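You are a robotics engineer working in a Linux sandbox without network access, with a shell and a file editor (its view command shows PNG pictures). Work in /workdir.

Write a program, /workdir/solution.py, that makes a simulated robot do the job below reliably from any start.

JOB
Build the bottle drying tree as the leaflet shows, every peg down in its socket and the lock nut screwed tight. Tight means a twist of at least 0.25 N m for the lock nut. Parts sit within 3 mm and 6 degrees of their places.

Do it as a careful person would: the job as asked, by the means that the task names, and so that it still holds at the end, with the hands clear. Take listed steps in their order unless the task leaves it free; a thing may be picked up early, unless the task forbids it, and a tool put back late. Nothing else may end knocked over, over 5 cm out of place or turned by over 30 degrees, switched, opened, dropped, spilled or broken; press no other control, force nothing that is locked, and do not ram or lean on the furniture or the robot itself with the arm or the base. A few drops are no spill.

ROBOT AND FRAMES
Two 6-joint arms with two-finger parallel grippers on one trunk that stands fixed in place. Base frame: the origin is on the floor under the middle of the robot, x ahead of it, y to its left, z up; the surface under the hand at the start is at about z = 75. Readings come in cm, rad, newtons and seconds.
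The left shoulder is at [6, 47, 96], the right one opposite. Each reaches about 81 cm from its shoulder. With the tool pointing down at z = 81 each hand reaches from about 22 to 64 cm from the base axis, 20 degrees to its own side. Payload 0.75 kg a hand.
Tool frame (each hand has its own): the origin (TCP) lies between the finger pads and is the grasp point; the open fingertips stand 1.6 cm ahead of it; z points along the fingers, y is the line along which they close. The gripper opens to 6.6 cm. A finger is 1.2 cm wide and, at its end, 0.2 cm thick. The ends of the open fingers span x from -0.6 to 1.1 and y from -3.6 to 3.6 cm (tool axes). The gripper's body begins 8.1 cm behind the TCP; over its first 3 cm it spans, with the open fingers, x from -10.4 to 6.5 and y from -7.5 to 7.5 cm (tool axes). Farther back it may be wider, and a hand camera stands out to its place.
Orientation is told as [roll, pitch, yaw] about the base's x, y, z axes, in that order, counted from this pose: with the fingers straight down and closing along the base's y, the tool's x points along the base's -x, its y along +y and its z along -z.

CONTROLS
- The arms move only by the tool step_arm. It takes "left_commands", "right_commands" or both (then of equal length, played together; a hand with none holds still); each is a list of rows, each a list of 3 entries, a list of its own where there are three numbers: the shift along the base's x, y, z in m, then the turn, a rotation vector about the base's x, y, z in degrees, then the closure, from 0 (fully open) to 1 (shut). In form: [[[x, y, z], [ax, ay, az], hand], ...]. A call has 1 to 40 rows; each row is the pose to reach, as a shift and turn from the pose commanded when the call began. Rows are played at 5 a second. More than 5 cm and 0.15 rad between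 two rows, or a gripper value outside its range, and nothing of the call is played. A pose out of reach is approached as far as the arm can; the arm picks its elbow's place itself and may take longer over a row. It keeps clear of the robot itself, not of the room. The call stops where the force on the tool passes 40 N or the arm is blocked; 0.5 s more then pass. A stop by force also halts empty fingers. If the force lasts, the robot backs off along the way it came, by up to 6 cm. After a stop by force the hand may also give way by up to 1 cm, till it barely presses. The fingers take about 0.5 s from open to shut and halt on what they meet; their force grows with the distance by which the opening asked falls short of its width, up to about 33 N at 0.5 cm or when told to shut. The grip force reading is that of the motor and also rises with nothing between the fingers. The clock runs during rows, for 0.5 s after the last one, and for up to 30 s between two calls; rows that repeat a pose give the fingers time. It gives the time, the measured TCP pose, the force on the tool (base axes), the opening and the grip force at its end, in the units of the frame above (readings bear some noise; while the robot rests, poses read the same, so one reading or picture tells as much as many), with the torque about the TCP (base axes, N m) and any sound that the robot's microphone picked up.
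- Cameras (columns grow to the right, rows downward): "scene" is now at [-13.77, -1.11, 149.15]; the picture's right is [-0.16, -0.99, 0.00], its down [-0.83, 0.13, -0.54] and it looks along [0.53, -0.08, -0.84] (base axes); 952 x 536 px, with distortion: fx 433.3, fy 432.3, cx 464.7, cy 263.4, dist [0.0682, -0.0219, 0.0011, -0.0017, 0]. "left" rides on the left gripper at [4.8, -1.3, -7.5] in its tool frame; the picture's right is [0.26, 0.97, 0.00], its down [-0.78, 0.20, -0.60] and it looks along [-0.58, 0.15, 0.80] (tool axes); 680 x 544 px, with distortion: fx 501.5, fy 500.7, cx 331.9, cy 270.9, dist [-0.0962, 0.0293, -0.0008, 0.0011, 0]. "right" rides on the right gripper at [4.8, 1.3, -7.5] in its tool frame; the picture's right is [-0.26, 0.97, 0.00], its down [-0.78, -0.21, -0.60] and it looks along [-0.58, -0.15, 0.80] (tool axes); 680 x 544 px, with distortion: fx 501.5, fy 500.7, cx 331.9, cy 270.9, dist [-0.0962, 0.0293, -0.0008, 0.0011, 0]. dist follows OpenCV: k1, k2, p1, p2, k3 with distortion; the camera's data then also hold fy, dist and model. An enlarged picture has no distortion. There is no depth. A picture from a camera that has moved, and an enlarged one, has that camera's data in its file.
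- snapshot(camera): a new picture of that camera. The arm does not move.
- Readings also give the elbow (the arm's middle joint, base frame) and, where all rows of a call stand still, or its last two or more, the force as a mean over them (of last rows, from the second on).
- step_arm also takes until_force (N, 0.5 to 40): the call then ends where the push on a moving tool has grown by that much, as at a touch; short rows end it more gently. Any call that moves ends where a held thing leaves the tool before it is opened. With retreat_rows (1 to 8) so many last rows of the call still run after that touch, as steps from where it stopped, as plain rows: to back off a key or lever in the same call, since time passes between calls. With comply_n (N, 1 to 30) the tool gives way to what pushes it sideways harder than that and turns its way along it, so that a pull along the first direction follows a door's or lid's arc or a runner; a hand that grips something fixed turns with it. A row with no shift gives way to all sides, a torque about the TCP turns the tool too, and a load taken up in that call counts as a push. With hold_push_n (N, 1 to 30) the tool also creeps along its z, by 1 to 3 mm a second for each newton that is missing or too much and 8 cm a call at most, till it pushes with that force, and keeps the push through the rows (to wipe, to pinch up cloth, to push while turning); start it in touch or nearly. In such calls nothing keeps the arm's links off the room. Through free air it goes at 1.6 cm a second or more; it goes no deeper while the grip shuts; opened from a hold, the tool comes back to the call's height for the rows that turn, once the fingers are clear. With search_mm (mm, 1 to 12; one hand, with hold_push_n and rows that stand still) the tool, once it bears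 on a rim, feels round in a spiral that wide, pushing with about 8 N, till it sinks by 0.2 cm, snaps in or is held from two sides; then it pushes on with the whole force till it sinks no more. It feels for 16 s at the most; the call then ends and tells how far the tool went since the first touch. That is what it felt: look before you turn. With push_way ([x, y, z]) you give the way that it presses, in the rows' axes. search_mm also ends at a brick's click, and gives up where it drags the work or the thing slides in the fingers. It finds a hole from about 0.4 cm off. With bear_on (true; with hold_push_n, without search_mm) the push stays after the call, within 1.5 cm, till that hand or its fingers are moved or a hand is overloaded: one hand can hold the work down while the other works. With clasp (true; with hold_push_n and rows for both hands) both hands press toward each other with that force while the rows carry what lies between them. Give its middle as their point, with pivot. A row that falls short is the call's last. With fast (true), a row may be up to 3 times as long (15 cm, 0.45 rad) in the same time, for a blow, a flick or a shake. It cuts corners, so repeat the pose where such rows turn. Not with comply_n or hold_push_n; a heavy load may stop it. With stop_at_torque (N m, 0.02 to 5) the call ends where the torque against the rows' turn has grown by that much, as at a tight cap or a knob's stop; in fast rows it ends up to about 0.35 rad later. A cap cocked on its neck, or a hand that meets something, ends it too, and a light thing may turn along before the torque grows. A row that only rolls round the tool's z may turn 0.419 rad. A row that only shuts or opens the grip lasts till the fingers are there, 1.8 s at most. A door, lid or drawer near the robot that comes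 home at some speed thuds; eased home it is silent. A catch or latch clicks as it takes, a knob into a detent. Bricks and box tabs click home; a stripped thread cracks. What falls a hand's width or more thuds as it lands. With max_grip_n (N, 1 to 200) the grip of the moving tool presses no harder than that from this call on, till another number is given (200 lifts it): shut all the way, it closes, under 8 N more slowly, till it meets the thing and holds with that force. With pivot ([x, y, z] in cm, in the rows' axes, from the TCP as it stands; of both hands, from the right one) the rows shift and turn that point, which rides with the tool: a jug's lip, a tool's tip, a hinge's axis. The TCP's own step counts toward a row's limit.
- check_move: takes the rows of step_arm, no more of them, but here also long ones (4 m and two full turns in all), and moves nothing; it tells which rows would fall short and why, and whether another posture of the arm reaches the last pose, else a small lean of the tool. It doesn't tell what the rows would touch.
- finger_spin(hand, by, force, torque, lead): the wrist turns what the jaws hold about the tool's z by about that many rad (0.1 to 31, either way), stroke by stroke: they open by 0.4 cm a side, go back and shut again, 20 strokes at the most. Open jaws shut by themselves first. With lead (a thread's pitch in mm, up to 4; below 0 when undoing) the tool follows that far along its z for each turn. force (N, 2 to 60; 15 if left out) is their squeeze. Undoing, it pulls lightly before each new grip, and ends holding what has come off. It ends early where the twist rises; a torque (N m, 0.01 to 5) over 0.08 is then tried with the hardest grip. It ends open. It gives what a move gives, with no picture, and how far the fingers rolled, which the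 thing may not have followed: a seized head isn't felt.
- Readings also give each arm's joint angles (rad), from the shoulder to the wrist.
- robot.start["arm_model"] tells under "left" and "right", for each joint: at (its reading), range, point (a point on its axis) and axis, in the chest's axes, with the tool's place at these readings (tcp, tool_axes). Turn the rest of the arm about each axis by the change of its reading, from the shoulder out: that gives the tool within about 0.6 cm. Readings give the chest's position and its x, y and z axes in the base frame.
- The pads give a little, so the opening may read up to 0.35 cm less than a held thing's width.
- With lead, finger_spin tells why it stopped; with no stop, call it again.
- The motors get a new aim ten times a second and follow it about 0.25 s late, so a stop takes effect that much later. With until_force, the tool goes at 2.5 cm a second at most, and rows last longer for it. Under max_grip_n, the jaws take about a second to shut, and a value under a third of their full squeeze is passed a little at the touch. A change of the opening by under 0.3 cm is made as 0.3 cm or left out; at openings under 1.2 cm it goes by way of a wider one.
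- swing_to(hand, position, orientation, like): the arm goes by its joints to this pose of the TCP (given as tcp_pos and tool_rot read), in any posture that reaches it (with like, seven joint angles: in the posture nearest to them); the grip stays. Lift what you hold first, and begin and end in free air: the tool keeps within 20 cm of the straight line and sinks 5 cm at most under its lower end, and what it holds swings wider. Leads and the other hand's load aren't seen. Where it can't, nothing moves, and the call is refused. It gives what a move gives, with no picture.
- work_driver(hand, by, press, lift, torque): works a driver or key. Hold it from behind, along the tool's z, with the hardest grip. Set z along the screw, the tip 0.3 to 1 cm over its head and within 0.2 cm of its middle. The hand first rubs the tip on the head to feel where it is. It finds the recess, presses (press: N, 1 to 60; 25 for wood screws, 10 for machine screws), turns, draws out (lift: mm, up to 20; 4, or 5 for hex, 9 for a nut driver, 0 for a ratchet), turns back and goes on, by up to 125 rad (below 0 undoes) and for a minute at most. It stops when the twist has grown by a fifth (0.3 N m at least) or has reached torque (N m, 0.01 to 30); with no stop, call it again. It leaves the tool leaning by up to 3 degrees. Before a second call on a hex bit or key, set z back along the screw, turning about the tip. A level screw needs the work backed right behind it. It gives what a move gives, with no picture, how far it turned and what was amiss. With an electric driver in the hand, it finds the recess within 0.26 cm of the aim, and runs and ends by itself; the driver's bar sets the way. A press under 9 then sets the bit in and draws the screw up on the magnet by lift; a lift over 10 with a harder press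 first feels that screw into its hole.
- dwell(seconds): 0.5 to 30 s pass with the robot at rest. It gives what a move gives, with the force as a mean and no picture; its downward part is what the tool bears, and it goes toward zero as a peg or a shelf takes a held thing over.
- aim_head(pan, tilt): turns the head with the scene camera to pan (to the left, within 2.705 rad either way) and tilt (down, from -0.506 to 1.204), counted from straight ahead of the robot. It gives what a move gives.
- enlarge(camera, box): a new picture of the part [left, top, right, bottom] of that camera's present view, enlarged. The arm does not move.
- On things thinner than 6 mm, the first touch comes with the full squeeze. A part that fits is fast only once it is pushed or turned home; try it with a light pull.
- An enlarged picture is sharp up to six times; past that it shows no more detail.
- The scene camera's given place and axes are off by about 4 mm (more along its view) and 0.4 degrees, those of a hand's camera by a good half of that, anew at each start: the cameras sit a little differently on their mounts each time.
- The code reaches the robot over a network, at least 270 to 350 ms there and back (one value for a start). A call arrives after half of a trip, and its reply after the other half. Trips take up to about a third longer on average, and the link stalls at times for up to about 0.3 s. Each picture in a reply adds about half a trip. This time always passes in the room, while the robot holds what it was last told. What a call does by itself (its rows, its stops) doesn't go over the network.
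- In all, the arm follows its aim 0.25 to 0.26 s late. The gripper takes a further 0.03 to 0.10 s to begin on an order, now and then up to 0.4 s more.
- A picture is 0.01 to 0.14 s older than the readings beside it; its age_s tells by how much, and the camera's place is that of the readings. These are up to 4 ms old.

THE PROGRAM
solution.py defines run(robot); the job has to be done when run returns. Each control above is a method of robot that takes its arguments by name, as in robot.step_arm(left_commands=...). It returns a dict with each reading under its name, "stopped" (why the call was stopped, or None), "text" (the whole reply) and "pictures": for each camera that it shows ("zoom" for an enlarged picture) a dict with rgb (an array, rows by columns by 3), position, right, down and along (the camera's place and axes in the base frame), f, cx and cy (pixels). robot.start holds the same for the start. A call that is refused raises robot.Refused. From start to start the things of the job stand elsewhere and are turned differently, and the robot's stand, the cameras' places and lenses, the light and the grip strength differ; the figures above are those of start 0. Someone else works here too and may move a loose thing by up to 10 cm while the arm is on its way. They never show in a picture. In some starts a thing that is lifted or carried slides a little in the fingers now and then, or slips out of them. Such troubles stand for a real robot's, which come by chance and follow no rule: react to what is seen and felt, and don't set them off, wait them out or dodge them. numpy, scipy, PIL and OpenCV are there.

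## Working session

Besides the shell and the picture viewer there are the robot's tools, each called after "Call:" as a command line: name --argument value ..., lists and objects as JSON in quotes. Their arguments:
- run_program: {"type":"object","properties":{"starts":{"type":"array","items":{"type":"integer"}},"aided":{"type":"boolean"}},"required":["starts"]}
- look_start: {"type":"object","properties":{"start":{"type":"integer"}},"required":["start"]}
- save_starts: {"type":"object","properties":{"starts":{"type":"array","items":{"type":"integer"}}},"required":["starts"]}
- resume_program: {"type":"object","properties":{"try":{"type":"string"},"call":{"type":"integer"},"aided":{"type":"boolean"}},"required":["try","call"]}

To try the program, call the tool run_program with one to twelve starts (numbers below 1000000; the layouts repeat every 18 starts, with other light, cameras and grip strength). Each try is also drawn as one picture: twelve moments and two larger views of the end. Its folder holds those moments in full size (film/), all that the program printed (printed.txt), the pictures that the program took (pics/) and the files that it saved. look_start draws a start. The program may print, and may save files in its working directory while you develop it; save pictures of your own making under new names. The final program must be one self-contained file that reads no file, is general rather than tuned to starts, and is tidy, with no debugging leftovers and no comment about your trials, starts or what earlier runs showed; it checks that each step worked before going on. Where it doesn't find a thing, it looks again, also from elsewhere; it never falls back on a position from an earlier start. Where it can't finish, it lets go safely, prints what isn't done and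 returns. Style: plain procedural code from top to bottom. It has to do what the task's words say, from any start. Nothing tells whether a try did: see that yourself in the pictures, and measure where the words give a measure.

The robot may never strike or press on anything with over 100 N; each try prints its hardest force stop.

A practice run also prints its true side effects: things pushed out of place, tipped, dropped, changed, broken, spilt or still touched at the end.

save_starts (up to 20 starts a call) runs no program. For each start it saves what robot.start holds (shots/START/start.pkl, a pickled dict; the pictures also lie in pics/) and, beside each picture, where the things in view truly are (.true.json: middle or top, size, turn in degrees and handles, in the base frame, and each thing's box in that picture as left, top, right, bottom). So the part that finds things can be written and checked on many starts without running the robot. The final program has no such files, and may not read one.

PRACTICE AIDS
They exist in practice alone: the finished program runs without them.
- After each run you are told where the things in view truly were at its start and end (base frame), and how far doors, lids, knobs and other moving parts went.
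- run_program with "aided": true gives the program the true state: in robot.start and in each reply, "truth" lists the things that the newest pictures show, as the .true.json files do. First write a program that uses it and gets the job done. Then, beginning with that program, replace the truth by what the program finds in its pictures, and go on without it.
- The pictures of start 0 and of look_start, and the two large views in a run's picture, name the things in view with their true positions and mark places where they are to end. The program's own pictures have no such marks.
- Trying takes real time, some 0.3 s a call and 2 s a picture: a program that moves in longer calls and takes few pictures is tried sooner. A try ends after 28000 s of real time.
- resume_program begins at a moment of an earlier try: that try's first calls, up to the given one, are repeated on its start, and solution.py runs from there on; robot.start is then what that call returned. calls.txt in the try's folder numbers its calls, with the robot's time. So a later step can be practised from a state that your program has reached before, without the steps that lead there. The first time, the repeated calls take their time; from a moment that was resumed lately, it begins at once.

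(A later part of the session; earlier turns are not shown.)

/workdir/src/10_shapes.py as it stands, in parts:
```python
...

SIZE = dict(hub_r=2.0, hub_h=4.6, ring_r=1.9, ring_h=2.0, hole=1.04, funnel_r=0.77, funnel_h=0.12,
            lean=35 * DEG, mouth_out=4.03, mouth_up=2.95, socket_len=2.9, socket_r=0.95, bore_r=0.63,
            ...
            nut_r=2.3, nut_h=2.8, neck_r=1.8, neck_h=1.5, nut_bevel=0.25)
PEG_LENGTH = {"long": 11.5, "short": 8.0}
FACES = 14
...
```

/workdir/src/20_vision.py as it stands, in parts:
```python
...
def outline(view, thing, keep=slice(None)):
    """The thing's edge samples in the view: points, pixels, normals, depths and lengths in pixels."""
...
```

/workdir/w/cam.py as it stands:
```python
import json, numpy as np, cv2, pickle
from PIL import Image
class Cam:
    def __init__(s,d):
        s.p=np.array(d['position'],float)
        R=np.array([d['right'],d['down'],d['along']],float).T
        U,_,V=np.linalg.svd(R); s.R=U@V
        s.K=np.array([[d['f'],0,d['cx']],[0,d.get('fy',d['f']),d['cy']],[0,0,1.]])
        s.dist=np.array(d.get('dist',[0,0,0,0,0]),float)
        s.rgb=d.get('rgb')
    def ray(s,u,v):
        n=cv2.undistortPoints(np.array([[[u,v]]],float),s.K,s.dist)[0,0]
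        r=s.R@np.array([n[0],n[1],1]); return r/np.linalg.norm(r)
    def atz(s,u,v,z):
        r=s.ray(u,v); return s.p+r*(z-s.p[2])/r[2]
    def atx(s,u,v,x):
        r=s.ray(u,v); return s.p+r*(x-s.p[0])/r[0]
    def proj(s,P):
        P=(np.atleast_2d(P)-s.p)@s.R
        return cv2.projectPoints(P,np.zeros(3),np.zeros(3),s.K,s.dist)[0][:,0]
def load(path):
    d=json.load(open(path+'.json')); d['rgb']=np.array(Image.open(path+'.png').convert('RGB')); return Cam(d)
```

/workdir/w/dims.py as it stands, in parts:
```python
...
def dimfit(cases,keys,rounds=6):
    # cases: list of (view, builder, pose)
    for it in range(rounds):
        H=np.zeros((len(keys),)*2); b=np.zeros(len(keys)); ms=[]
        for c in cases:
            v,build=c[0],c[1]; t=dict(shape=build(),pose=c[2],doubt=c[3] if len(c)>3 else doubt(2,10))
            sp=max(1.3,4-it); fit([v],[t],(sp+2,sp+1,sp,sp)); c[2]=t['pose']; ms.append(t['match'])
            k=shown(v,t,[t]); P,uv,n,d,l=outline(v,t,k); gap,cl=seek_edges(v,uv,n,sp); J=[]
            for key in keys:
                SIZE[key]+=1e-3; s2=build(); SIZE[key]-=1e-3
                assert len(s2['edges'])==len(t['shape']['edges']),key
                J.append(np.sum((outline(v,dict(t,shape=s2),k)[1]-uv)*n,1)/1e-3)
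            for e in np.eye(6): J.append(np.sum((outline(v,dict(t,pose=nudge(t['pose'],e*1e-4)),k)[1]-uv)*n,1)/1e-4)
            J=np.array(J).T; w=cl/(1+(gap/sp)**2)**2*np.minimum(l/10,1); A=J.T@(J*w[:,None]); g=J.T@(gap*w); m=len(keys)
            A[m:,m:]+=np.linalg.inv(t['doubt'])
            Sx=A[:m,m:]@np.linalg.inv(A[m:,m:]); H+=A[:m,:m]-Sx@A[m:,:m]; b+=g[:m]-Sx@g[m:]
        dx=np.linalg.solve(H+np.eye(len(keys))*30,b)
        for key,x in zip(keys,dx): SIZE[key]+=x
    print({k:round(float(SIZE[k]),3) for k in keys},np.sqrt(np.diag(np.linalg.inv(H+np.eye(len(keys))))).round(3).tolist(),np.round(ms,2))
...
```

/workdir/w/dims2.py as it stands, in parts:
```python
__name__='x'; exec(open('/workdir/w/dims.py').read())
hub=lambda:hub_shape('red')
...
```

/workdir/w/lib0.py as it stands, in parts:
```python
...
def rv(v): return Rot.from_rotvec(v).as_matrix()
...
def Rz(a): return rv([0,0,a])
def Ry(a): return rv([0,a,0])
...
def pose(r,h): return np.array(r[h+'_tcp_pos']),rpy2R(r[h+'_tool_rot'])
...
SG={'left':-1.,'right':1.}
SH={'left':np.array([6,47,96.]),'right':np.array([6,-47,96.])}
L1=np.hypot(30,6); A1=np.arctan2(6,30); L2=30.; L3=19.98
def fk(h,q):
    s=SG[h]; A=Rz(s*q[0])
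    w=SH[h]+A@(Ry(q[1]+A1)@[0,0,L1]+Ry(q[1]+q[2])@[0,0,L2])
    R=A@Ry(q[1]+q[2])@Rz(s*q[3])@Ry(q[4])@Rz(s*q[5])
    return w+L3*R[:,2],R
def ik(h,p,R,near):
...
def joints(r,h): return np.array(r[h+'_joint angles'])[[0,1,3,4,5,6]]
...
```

View /workdir/w/a.png

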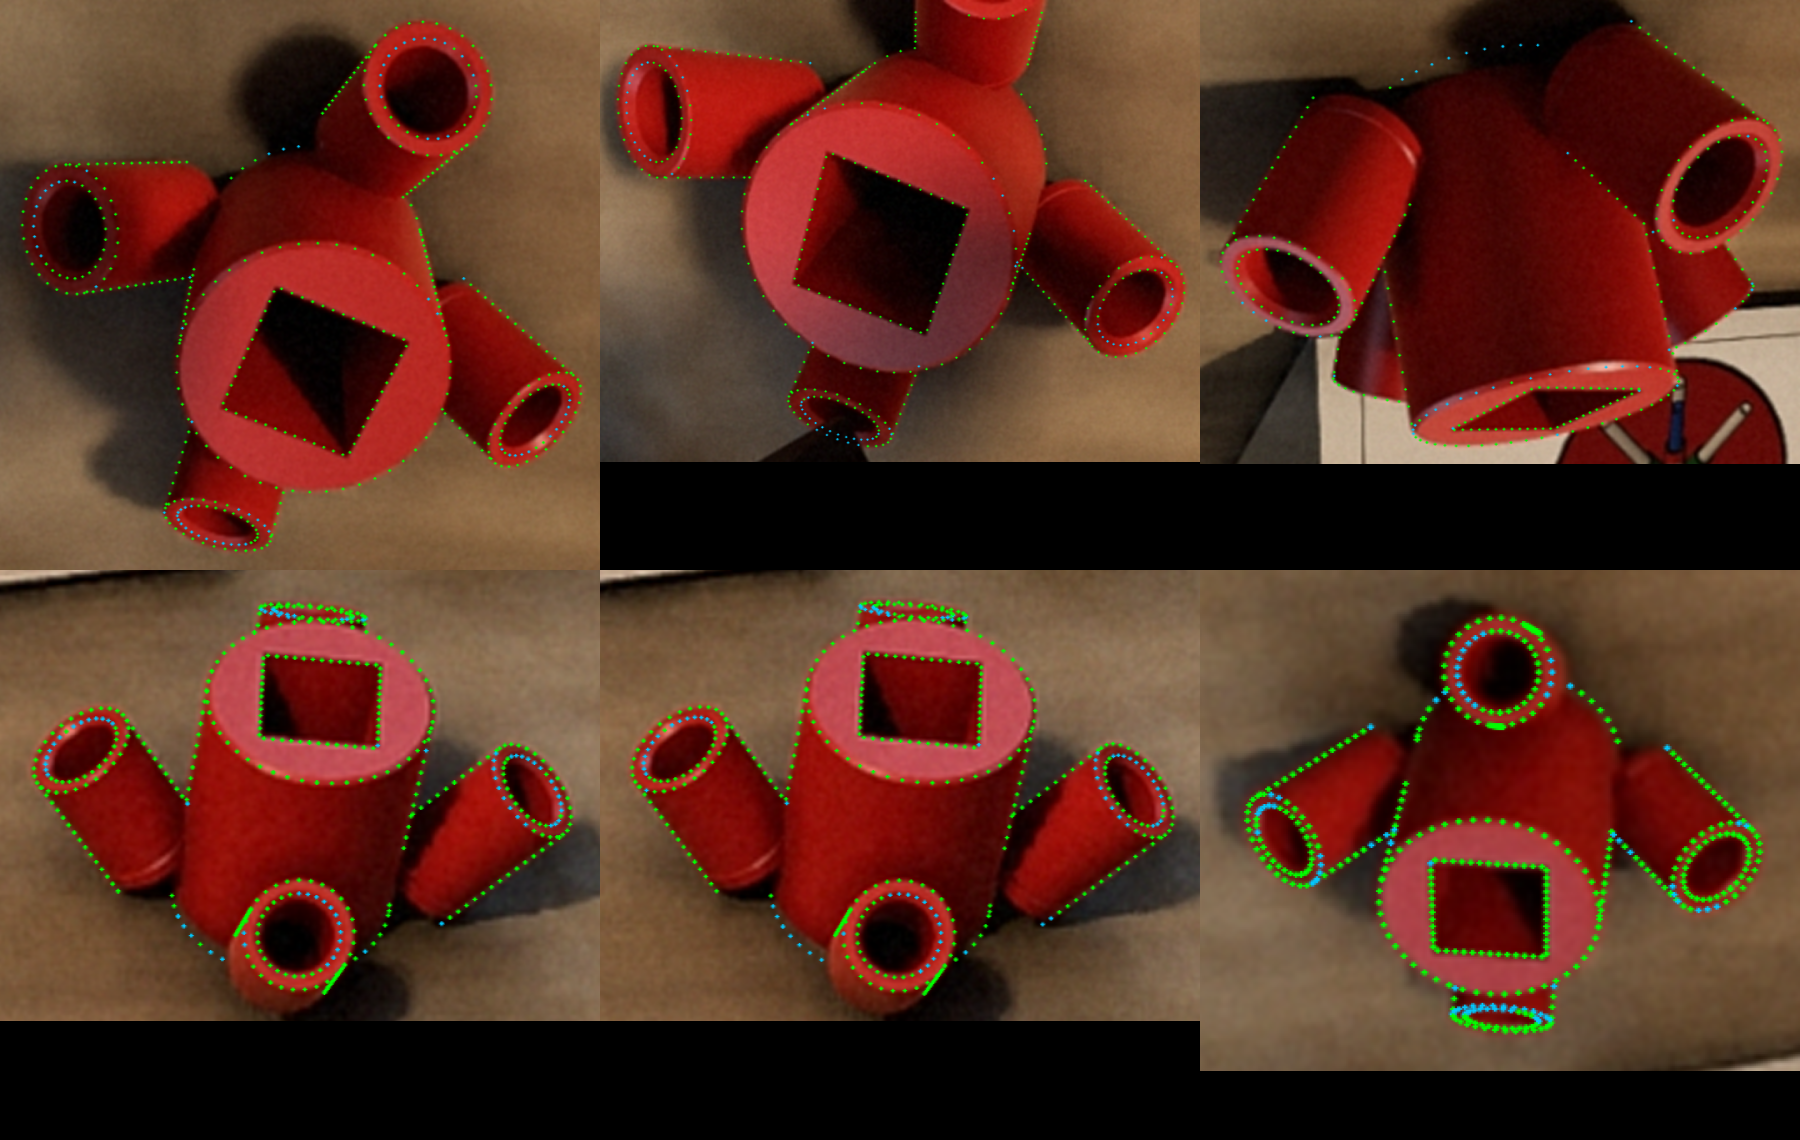

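View /workdir/w/b.png

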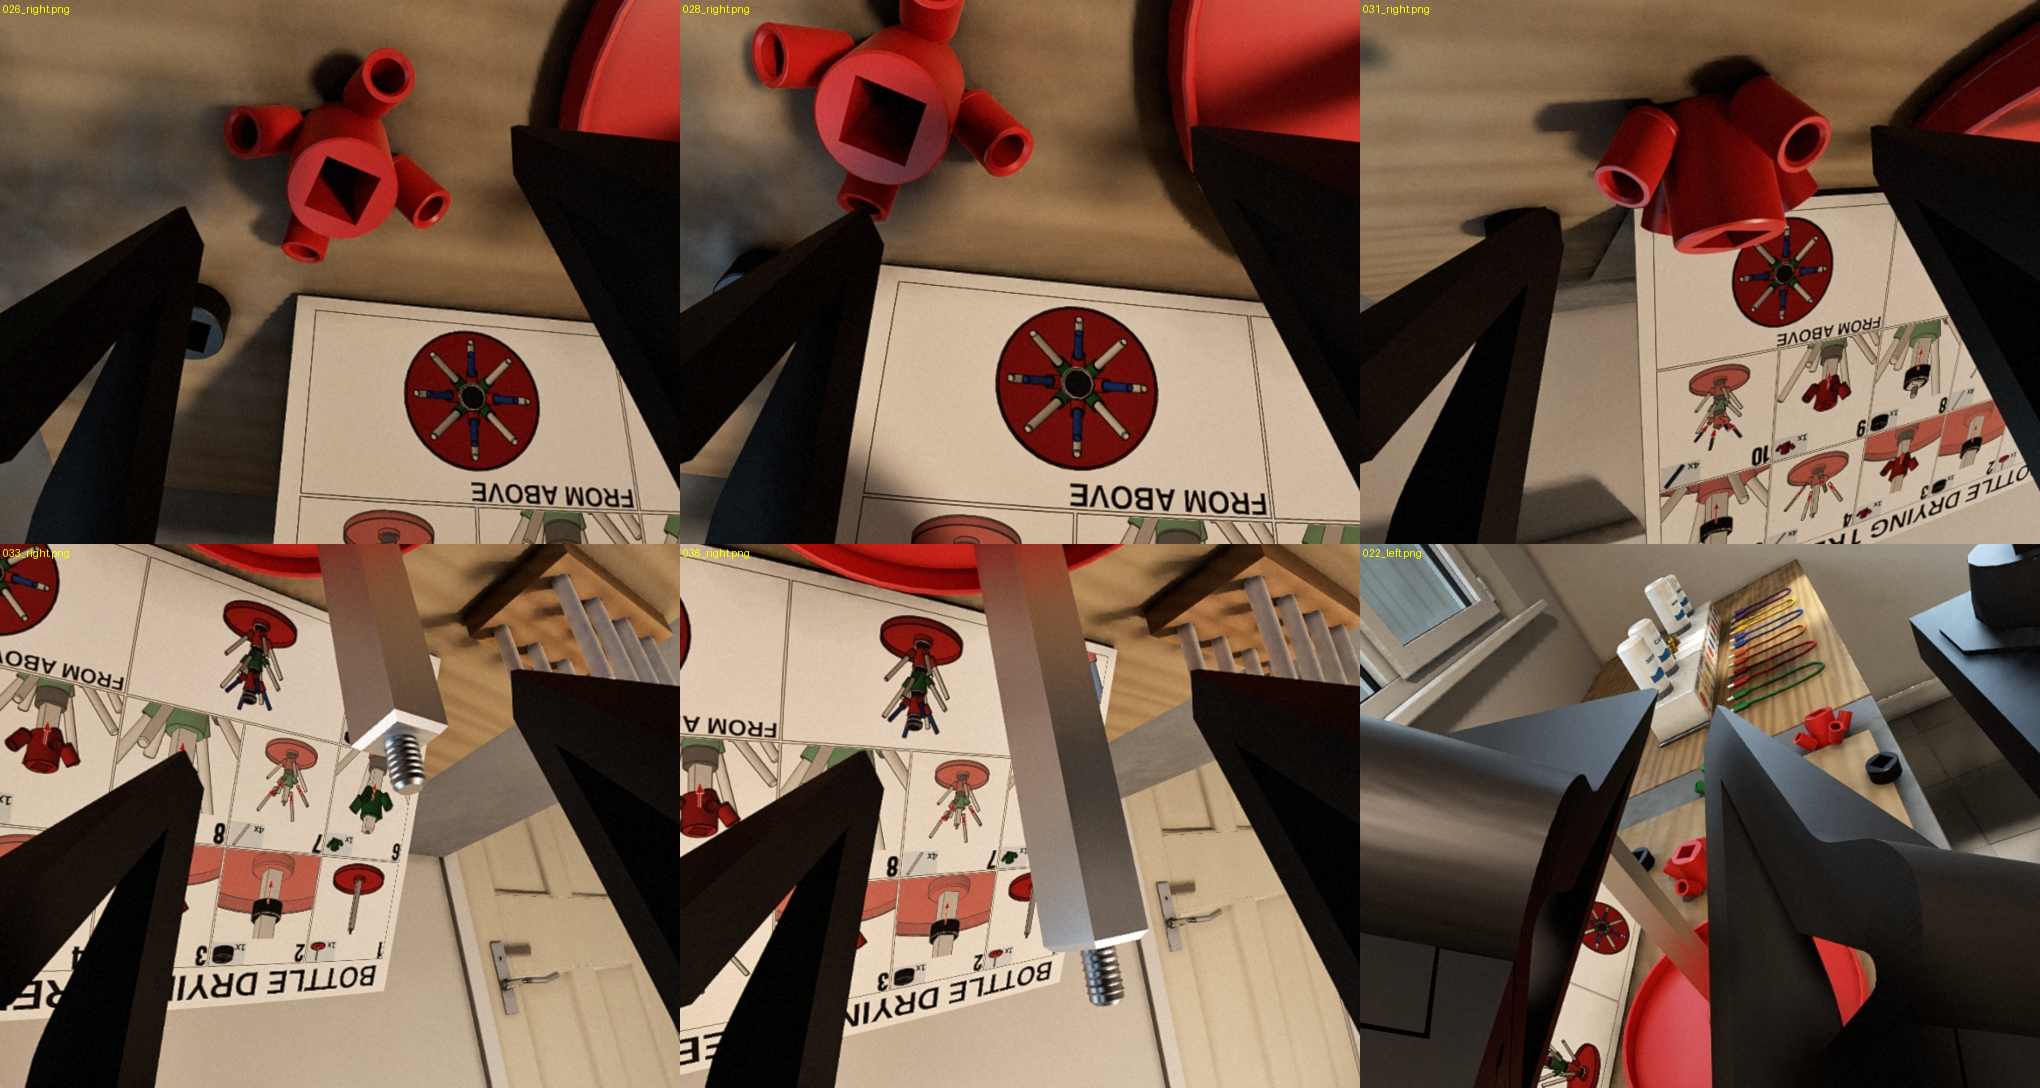

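```bash
cd /workdir && rm w/a.png w/b.png && python3 - <<'EOF'
s=open('w/dims.py').read()
s=s.replace("""                SIZE[key]+=1e-3; s2=build(); SIZE[key]-=1e-3
                assert len(s2['edges'])==len(t['shape']['edges']),key
                J.append(np.sum((outline(v,dict(t,shape=s2),k)[1]-uv)*n,1)/1e-3)""","""                old=SIZE[key]
                for e in (1e-3,-1e-3):
                    SIZE[key]=old+e; s2=build(); SIZE[key]=old
                    if len(s2['edges'])==len(t['shape']['edges']): break
                J.append(np.sum((outline(v,dict(t,shape=s2),k)[1]-uv)*n,1)/e)""")
s=s.replace("    for it in range(rounds):","    for k in keys: SIZE[k]+=0.0023\n    for it in range(rounds):")
open('w/dims.py','w').write(s)
EOF
sed -i "s#3,500)#6,300)#; s#3,640)#3,480)#" w/dims2.py; python3 w/dims2.py
```

```text
{'hub_r': 2.039, 'lean': 0.603, 'mouth_out': 4.075, 'mouth_up': 2.874, 'socket_r': 0.974, 'bore_r': 0.638, 'hole': 1.05, 'socket_len': 2.748} [0.011, 0.004, 0.019, 0.011, 0.005, 0.009, 0.007, 0.019] [0.92 0.81 0.79 0.93 0.92]
[ 53.13 -29.69  75.92] [  0.3   -1.16 -18.37]
[ 52.89 -29.68  75.94] [  0.34  -0.98 -18.37]
[ 52.27 -29.85  75.89] [ -0.06   1.42 -17.72]
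[ 54.92 -30.35  74.09] [ -0.3   -0.07 -16.55]
[ 54.89 -30.34  74.12] [ -0.31  -0.07 -16.58]
[ 52.83 -29.51  76.19] [  0.   0. -17.]
{'ring_r': 1.862, 'ring_h': 1.913, 'hole': 1.025} [0.009, 0.03, 0.012] [1.   0.96 0.99 1.   0.97]
[ 36.66 -34.71  76.2 ] [  0.05   0.74 -85.12]
[ 29.37 -36.45  76.22] [  -0.9     0.54 -142.64]
[ 63.03 -36.03  76.14] [  -0.32    0.6  -102.63]
[ 63.   -36.01  76.18] [  -0.45    0.79 -102.6 ]
[ 36.42 -34.58  75.96] [  0.28   0.13 -87.6 ]
{'nut_r': 2.254, 'nut_h': 2.94, 'neck_h': 1.656, 'neck_r': 1.698, 'nut_bevel': 0.287} [0.004, 0.053, 0.06, 0.027, 0.006] [0.69]
[29.97 -4.78 76.31] [-0.1  -0.03  0.01]
{'tray_r': 11.144, 'rim': 0.392, 'rim_h': 1.835, 'floor_h': 0.344, 'collar_r': 2.586, 'collar_h': 1.528, 'post': 0.993, 'post_h': 21.191, 'stud_r': 0.471, 'stud_h': 23.01} [0.015, 0.007, 0.026, 0.047, 0.014, 0.038, 0.003, 0.04, 0.007, 0.048] [0.9  0.92 0.77 0.91 0.8  0.91]
[47.76 -9.82 76.35] [-0.01 -0.01  0.56]
[47.64 -9.81 76.46] [-0.   -0.02  0.46]
[48.35 -9.94 76.94] [ 0.72 -0.91 -2.14]
[47.87 -9.93 76.41] [-0.09  0.02  0.5 ]
[47.49 -9.54 76.92] [ 1.03 -0.3  -1.34]
[47.34 -9.66 76.95] [ 1.2  -0.14 -1.25]
```

```bash
cd /workdir && python3 - <<'EOF'
s=open('src/10_shapes.py').read()
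i=s.index('SIZE = dict('); j=s.index('PEG_LENGTH')
s=s[:i]+'''SIZE = dict(hub_r=2.0, hub_h=4.6, ring_r=1.89, ring_h=2.0, hole=1.03,
            lean=35 * DEG, mouth_out=4.0, mouth_up=2.91, socket_len=2.7, socket_r=0.95, bore_r=0.63,
            peg_r=0.6, tray_r=11.15, rim=0.4, rim_h=1.85, floor_h=0.4, collar_r=2.6, collar_h=1.6,
            post=1.0, post_h=21.25, bevel=0.25, stud_r=0.47, stud_h=23.1,
            nut_r=2.26, nut_h=3.0, neck_r=1.7, neck_h=1.65, nut_bevel=0.28)
'''+s[j:]
open('src/10_shapes.py','w').write(s)
EOF
cat > w/an4.py <<'EOF'
import sys; sys.path.insert(0,'w')
exec(open('w/lib0.py').read()); L1,A1,L2,L3=30.58,.1955,30.01,19.98
from cam import *
from scipy.optimize import least_squares
sift=cv2.SIFT_create(4000)
import os
if not os.path.exists('w/pnp.pkl'):
  out={}
  for s,px in ((0,47),(1,47),(4,47)):
    log=pickle.load(open(f'runs/005_start{s}/log.pkl','rb')); out[s]=[]
    ref=Cam(log[0][2]); g=cv2.cvtColor(ref.rgb,cv2.COLOR_RGB2GRAY); k0,d0=sift.detectAndCompute(g,None)
    uv0=np.array([k.pt for k in k0]); rays=np.array([ref.ray(*k.pt) for k in k0])
    P0=np.array([px+13.7,0,76.2]); n=np.cross([.5,0,.866],[0,1,0]); X=ref.p+rays*(((P0-ref.p)@n)/(rays@n))[:,None]
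    yc=-10.4 if s==0 else -5.4; ok=(np.abs(X[:,1]-yc)<20.5)&(X[:,2]>77)&(X[:,2]<102)
    for e in log[1:]:
        if not e[1].startswith('pic'): continue
        h=e[0]; c=Cam(e[5]); k1,d1=sift.detectAndCompute(cv2.cvtColor(c.rgb,cv2.COLOR_RGB2GRAY),None)
        m=[a for a,b in cv2.BFMatcher().knnMatch(d1,d0,k=2) if a.distance<.8*b.distance and ok[a.trainIdx]]
        O=X[[a.trainIdx for a in m]];U=np.array([k1[a.queryIdx].pt for a in m])
        okk,rvec,t,inl=cv2.solvePnPRansac(O,U,c.K,c.dist,reprojectionError=1.5,iterationsCount=2000); inl=inl[:,0][::3]
        p,R=pose(e[4],h); q=ik(h,p,R,joints(e[4],h))
        out[s].append((h,q,R.T@(c.p-p),R.T@c.R,ref.p,rays[[m[i].trainIdx for i in inl]],cv2.undistortPoints(U[inl][:,None],c.K,c.dist)[:,0]))
  pickle.dump(out,open('w/pnp.pkl','wb'))
out=pickle.load(open('w/pnp.pkl','rb'))
def grav(h,q):
    p,R=fk(h,q); w=p-L3*R[:,2]; A=Rz(SG[h]*q[0]); e=SH[h]+A@Ry(q[1]+A1)@[0,0,L1]; c=w+9*R[:,2]
    F=A@Ry(q[1]+q[2]); ax=[A[:,2],A[:,1],A[:,1],SG[h]*F[:,2],(F@Rz(SG[h]*q[3]))[:,1]]
    def tq(a,o,ms): return sum(m*np.cross(x-o,[0,0,-1])@a for m,x in ms)/100*9.81
    ms=[(1.0,c),(.6,(e+w)/2),(.8,(e+SH[h])/2)]
    return np.array([0,tq(ax[1],SH[h],ms),tq(ax[2],e,ms[:2]),tq(ax[3],w,ms[:1]),tq(ax[4],w,ms[:1]),0])
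for flex in (1e-6,.01):
  for s,D in out.items():
    G=[grav(d[0],d[1]) for d in D]
    def res(x,rep=False):
        o=[]; n=rv([0,x[1],x[2]])@np.cross([.5,0,.866],[0,1,0]); P0=np.array([60.7+x[0],-8,76.2])
        for (h,q,cp,cR,ep,rays,U),g in zip(D,G):
            y=x[9:27] if h=='left' else x[27:45]
            e=ep+x[3:6]; r=rays@rv(x[6:9]).T; X=e+r*(((P0-e)@n)/(r@n))[:,None]
            p,R=fk(h,q+y[:6]+y[6:12]*g); P=(X-p-R@(cp+y[12:15]))@(R@rv(y[15:18])@cR)
            o.append(((P[:,:2]/P[:,2:]-U)*500).ravel())
        if rep: return np.array([np.sqrt((a**2).mean()) for a in o])
        sg=np.r_[1,.03,.02,.4,.4,.4,.006,.006,.006,np.tile(np.r_[[.1]*6,[flex]*6,[.2]*3,[.004]*3],2)]
        return np.r_[np.concatenate(o)/3,x/sg]
    r=least_squares(res,np.zeros(45)); x=r.x
    print('flex',flex,'start',s,'rms px',res(x,True))
    for y in (x[9:27],x[27:45]): print('   off',np.degrees(y[:6]),'flex mrad/Nm',y[6:12]*1000,'mount',y[12:15],np.degrees(y[15:18]))
print(G[0],G[6])
EOF
python3 w/an4.py
```

```text
flex 1e-06 start 0 rms px [0.36 0.34 0.34 0.43 0.37 0.39 0.42 0.31 0.44 0.55 0.36 0.41 0.37 0.44 0.45 0.46 0.38]
   off [-1.18 -0.02 -0.7   4.25 -0.44 -0.53] flex mrad/Nm [0. 0. 0. 0. 0. 0.] mount [ 0.1   0.27 -0.27] [-0.01  0.14 -0.04]
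   off [-0.86 -0.05  0.11  0.43  0.81 -1.98] flex mrad/Nm [ 0. -0. -0.  0. -0.  0.] mount [ 0.06 -0.19  0.18] [ 0.1  -0.02  0.02]
flex 1e-06 start 1 rms px [0.79 1.3  0.5  0.41 0.39 0.42 0.42 0.42 0.52 0.46 0.33 0.45 0.53 0.33 0.42 0.45 0.43]
   off [-0.05  0.69 -0.6  -2.92  2.68  1.24] flex mrad/Nm [-0. -0. -0.  0.  0.  0.] mount [-0.17  0.1   0.03] [-0.4  -0.08 -0.01]
   off [-0.85  0.41 -0.51  4.7  -1.56 -2.16] flex mrad/Nm [-0.  0. -0.  0. -0.  0.] mount [0.08 0.04 0.1 ] [-0.1  -0.03 -0.  ]
flex 1e-06 start 4 rms px [0.41 0.38 0.44 0.4  0.39 0.38 0.42 0.39 0.4  0.31 0.35 0.37 0.36 0.41 0.37 0.4  0.34]
   off [ 0.54  0.63 -0.71  0.69 -1.5  -0.25] flex mrad/Nm [ 0.  0.  0. -0. -0. -0.] mount [ 0.11 -0.01  0.14] [ 0.03 -0.16  0.  ]
   off [-1.07 -0.05  0.34  0.52  1.23  2.02] flex mrad/Nm [ 0. -0.  0.  0.  0.  0.] mount [ 0.16  0.09 -0.14] [-0.02  0.11 -0.  ]
flex 0.01 start 0 rms px [0.35 0.35 0.34 0.43 0.37 0.39 0.41 0.32 0.43 0.5  0.37 0.44 0.37 0.42 0.44 0.37 0.39]
   off [-1.42 -1.2  -1.4   4.09 -0.71 -0.54] flex mrad/Nm [-0.    0.8   7.74  7.16 -2.26 -0.  ] mount [ 0.    0.17 -0.16] [ 0.13  0.18 -0.02]
   off [-0.57  0.57 -0.27  0.4   0.94 -1.92] flex mrad/Nm [ 0.   -0.63 -0.6   1.38  0.05  0.  ] mount [ 0.05 -0.2   0.14] [ 0.1  -0.05  0.02]
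flex 0.01 start 1 rms px [0.9  1.16 0.53 0.39 0.39 0.41 0.4  0.42 0.49 0.44 0.33 0.44 0.5  0.32 0.43 0.42 0.41]
   off [ 0.53  1.93 -0.78 -2.81  3.05  1.3 ] flex mrad/Nm [ 0.   -1.1  -4.51 -1.4   1.99  0.  ] mount [-0.15  0.05  0.06] [-0.41 -0.15 -0.  ]
   off [-1.4  -1.43  1.    4.6  -1.55 -2.25] flex mrad/Nm [-0.    1.59 -0.25 -3.68 -9.14 -0.  ] mount [0.19 0.06 0.06] [-0.09  0.1  -0.  ]
flex 0.01 start 4 rms px [0.44 0.39 0.41 0.39 0.41 0.37 0.39 0.54 0.38 0.31 0.33 0.37 0.35 0.42 0.38 0.38 0.37]
   off [ 0.14 -0.01 -1.29  0.62 -1.74 -0.3 ] flex mrad/Nm [ 0.    0.52  5.69 -1.81 -2.02  0.  ] mount [0.11 0.01 0.13] [ 0.02 -0.13  0.01]
   off [-0.67  1.22 -0.93  0.59  1.2   2.1 ] flex mrad/Nm [-0.   -1.27  1.84  2.85  0.78  0.  ] mount [ 0.05  0.06 -0.09] [-0.02 -0.02  0.  ]
[0.   4.37 4.24 0.07 0.41 0.  ] [0.   4.8  3.34 0.19 0.01 0.  ]
```

```bash
cd /workdir; ls -la . src w; cat src/00_head.py
```

```text
.:
total 40
drwxr-xr-x  8 agent agent 4096 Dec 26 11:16 .
drwxr-xr-x 22 root  root  4096 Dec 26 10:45 ..
drwxr-xr-x  2 agent agent 4096 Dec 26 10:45 pics
drwxr-xr-x  9 agent agent 4096 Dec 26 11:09 runs
drwxr-xr-x 20 agent agent 4096 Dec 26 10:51 shots
-rw-r--r--  1 agent agent 4031 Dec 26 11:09 solution.py
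drwxr-xr-x  2 agent agent 4096 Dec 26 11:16 src
drwxr-xr-x  3 agent agent 4096 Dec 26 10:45 start0
drwxr-xr-x  2 agent agent 4096 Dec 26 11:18 w

src:
total 32
drwxr-xr-x 2 agent agent  4096 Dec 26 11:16 .
drwxr-xr-x 8 agent agent  4096 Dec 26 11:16 ..
-rw-r--r-- 1 agent agent  1763 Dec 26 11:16 00_head.py
-rw-r--r-- 1 agent agent  6662 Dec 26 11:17 10_shapes.py
-rw-r--r-- 1 agent agent 10409 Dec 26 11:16 20_vision.py

w:
total 11840
drwxr-xr-x 2 agent agent    4096 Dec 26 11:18 .
drwxr-xr-x 8 agent agent    4096 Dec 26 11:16 ..
-rw-r--r-- 1 agent agent  584120 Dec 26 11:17 a.png
-rw-r--r-- 1 agent agent    1559 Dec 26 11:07 an2.py
-rw-r--r-- 1 agent agent     685 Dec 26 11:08 an3.py
-rw-r--r-- 1 agent agent    2919 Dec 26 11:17 an4.py
-rw-r--r-- 1 agent agent 1641371 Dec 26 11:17 b.png
-rw-r--r-- 1 agent agent     971 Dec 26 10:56 cam.py
-rw-r--r-- 1 agent agent    1547 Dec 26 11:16 dev.py
-rw-r--r-- 1 agent agent    2226 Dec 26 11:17 dims.py
-rw-r--r-- 1 agent agent    2434 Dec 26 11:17 dims2.py
-rw-r--r-- 1 agent agent     753 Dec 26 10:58 e1.py
-rw-r--r-- 1 agent agent    1886 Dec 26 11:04 e2.py
-rw-r--r-- 1 agent agent    1301 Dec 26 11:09 e3.py
-rw-r--r-- 1 agent agent    2730 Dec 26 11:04 lib0.py
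-rw-r--r-- 1 agent agent     520 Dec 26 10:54 mont.py
-rw-r--r-- 1 agent agent  198736 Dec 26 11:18 pnp.pkl
-rw-r--r-- 1 agent agent 3383422 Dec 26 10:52 sheet0.png
-rw-r--r-- 1 agent agent 3125767 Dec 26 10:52 sheet1.png
-rw-r--r-- 1 agent agent 3119063 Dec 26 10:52 sheet2.png
"""Builds the bottle drying tree. Lengths are in cm, angles in rad, poses are 4 x 4 matrices."""
import cv2
import numpy as np
from scipy.optimize import least_squares
from scipy.spatial import ConvexHull
from scipy.spatial.transform import Rotation

DEG = np.pi / 180
X, Y, Z = np.eye(3)


# ---------------------------------------------------------------- geometry

def unit(v):
    return np.asarray(v, float) / np.linalg.norm(v, axis=-1, keepdims=True)


def norm(v):
    return float(np.linalg.norm(v))


def rot(vector):
    return cv2.Rodrigues(np.asarray(vector, float))[0]


def rotvec(matrix):
    return Rotation.from_matrix(matrix[:3, :3]).as_rotvec()


def frame(position=(0, 0, 0), axes=np.eye(3)):
    pose = np.eye(4)
    pose[:3, :3], pose[:3, 3] = axes, position
    return pose


def spin(vector):
    return frame(axes=rot(vector))


def inv(pose):
    return frame(-pose[:3, 3] @ pose[:3, :3], pose[:3, :3].T)


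def place(pose, points):
    return np.asarray(points, float) @ pose[:3, :3].T + pose[:3, 3]


def nudge(pose, twist):
    """The pose shifted by twist[:3] and turned about its own origin by twist[3:], in base axes."""
    return frame(pose[:3, 3] + twist[:3], rot(twist[3:]) @ pose[:3, :3])


def twist_to(start, goal):
    return np.r_[goal[:3, 3] - start[:3, 3], rotvec(goal[:3, :3] @ start[:3, :3].T)]


def angle(a, b):
    return float(np.arccos(np.clip(unit(a) @ unit(b), -1, 1)))


def wrap(value, period=2 * np.pi):
    return (value + period / 2) % period - period / 2


def heading(vector):
    return float(np.arctan2(vector[1], vector[0]))


def turn_onto(a, b):
    """The least rotation that takes direction a to direction b."""
    axis = np.cross(a, b)
    return rot(axis / max(norm(axis), 1e-9) * angle(a, b))
```

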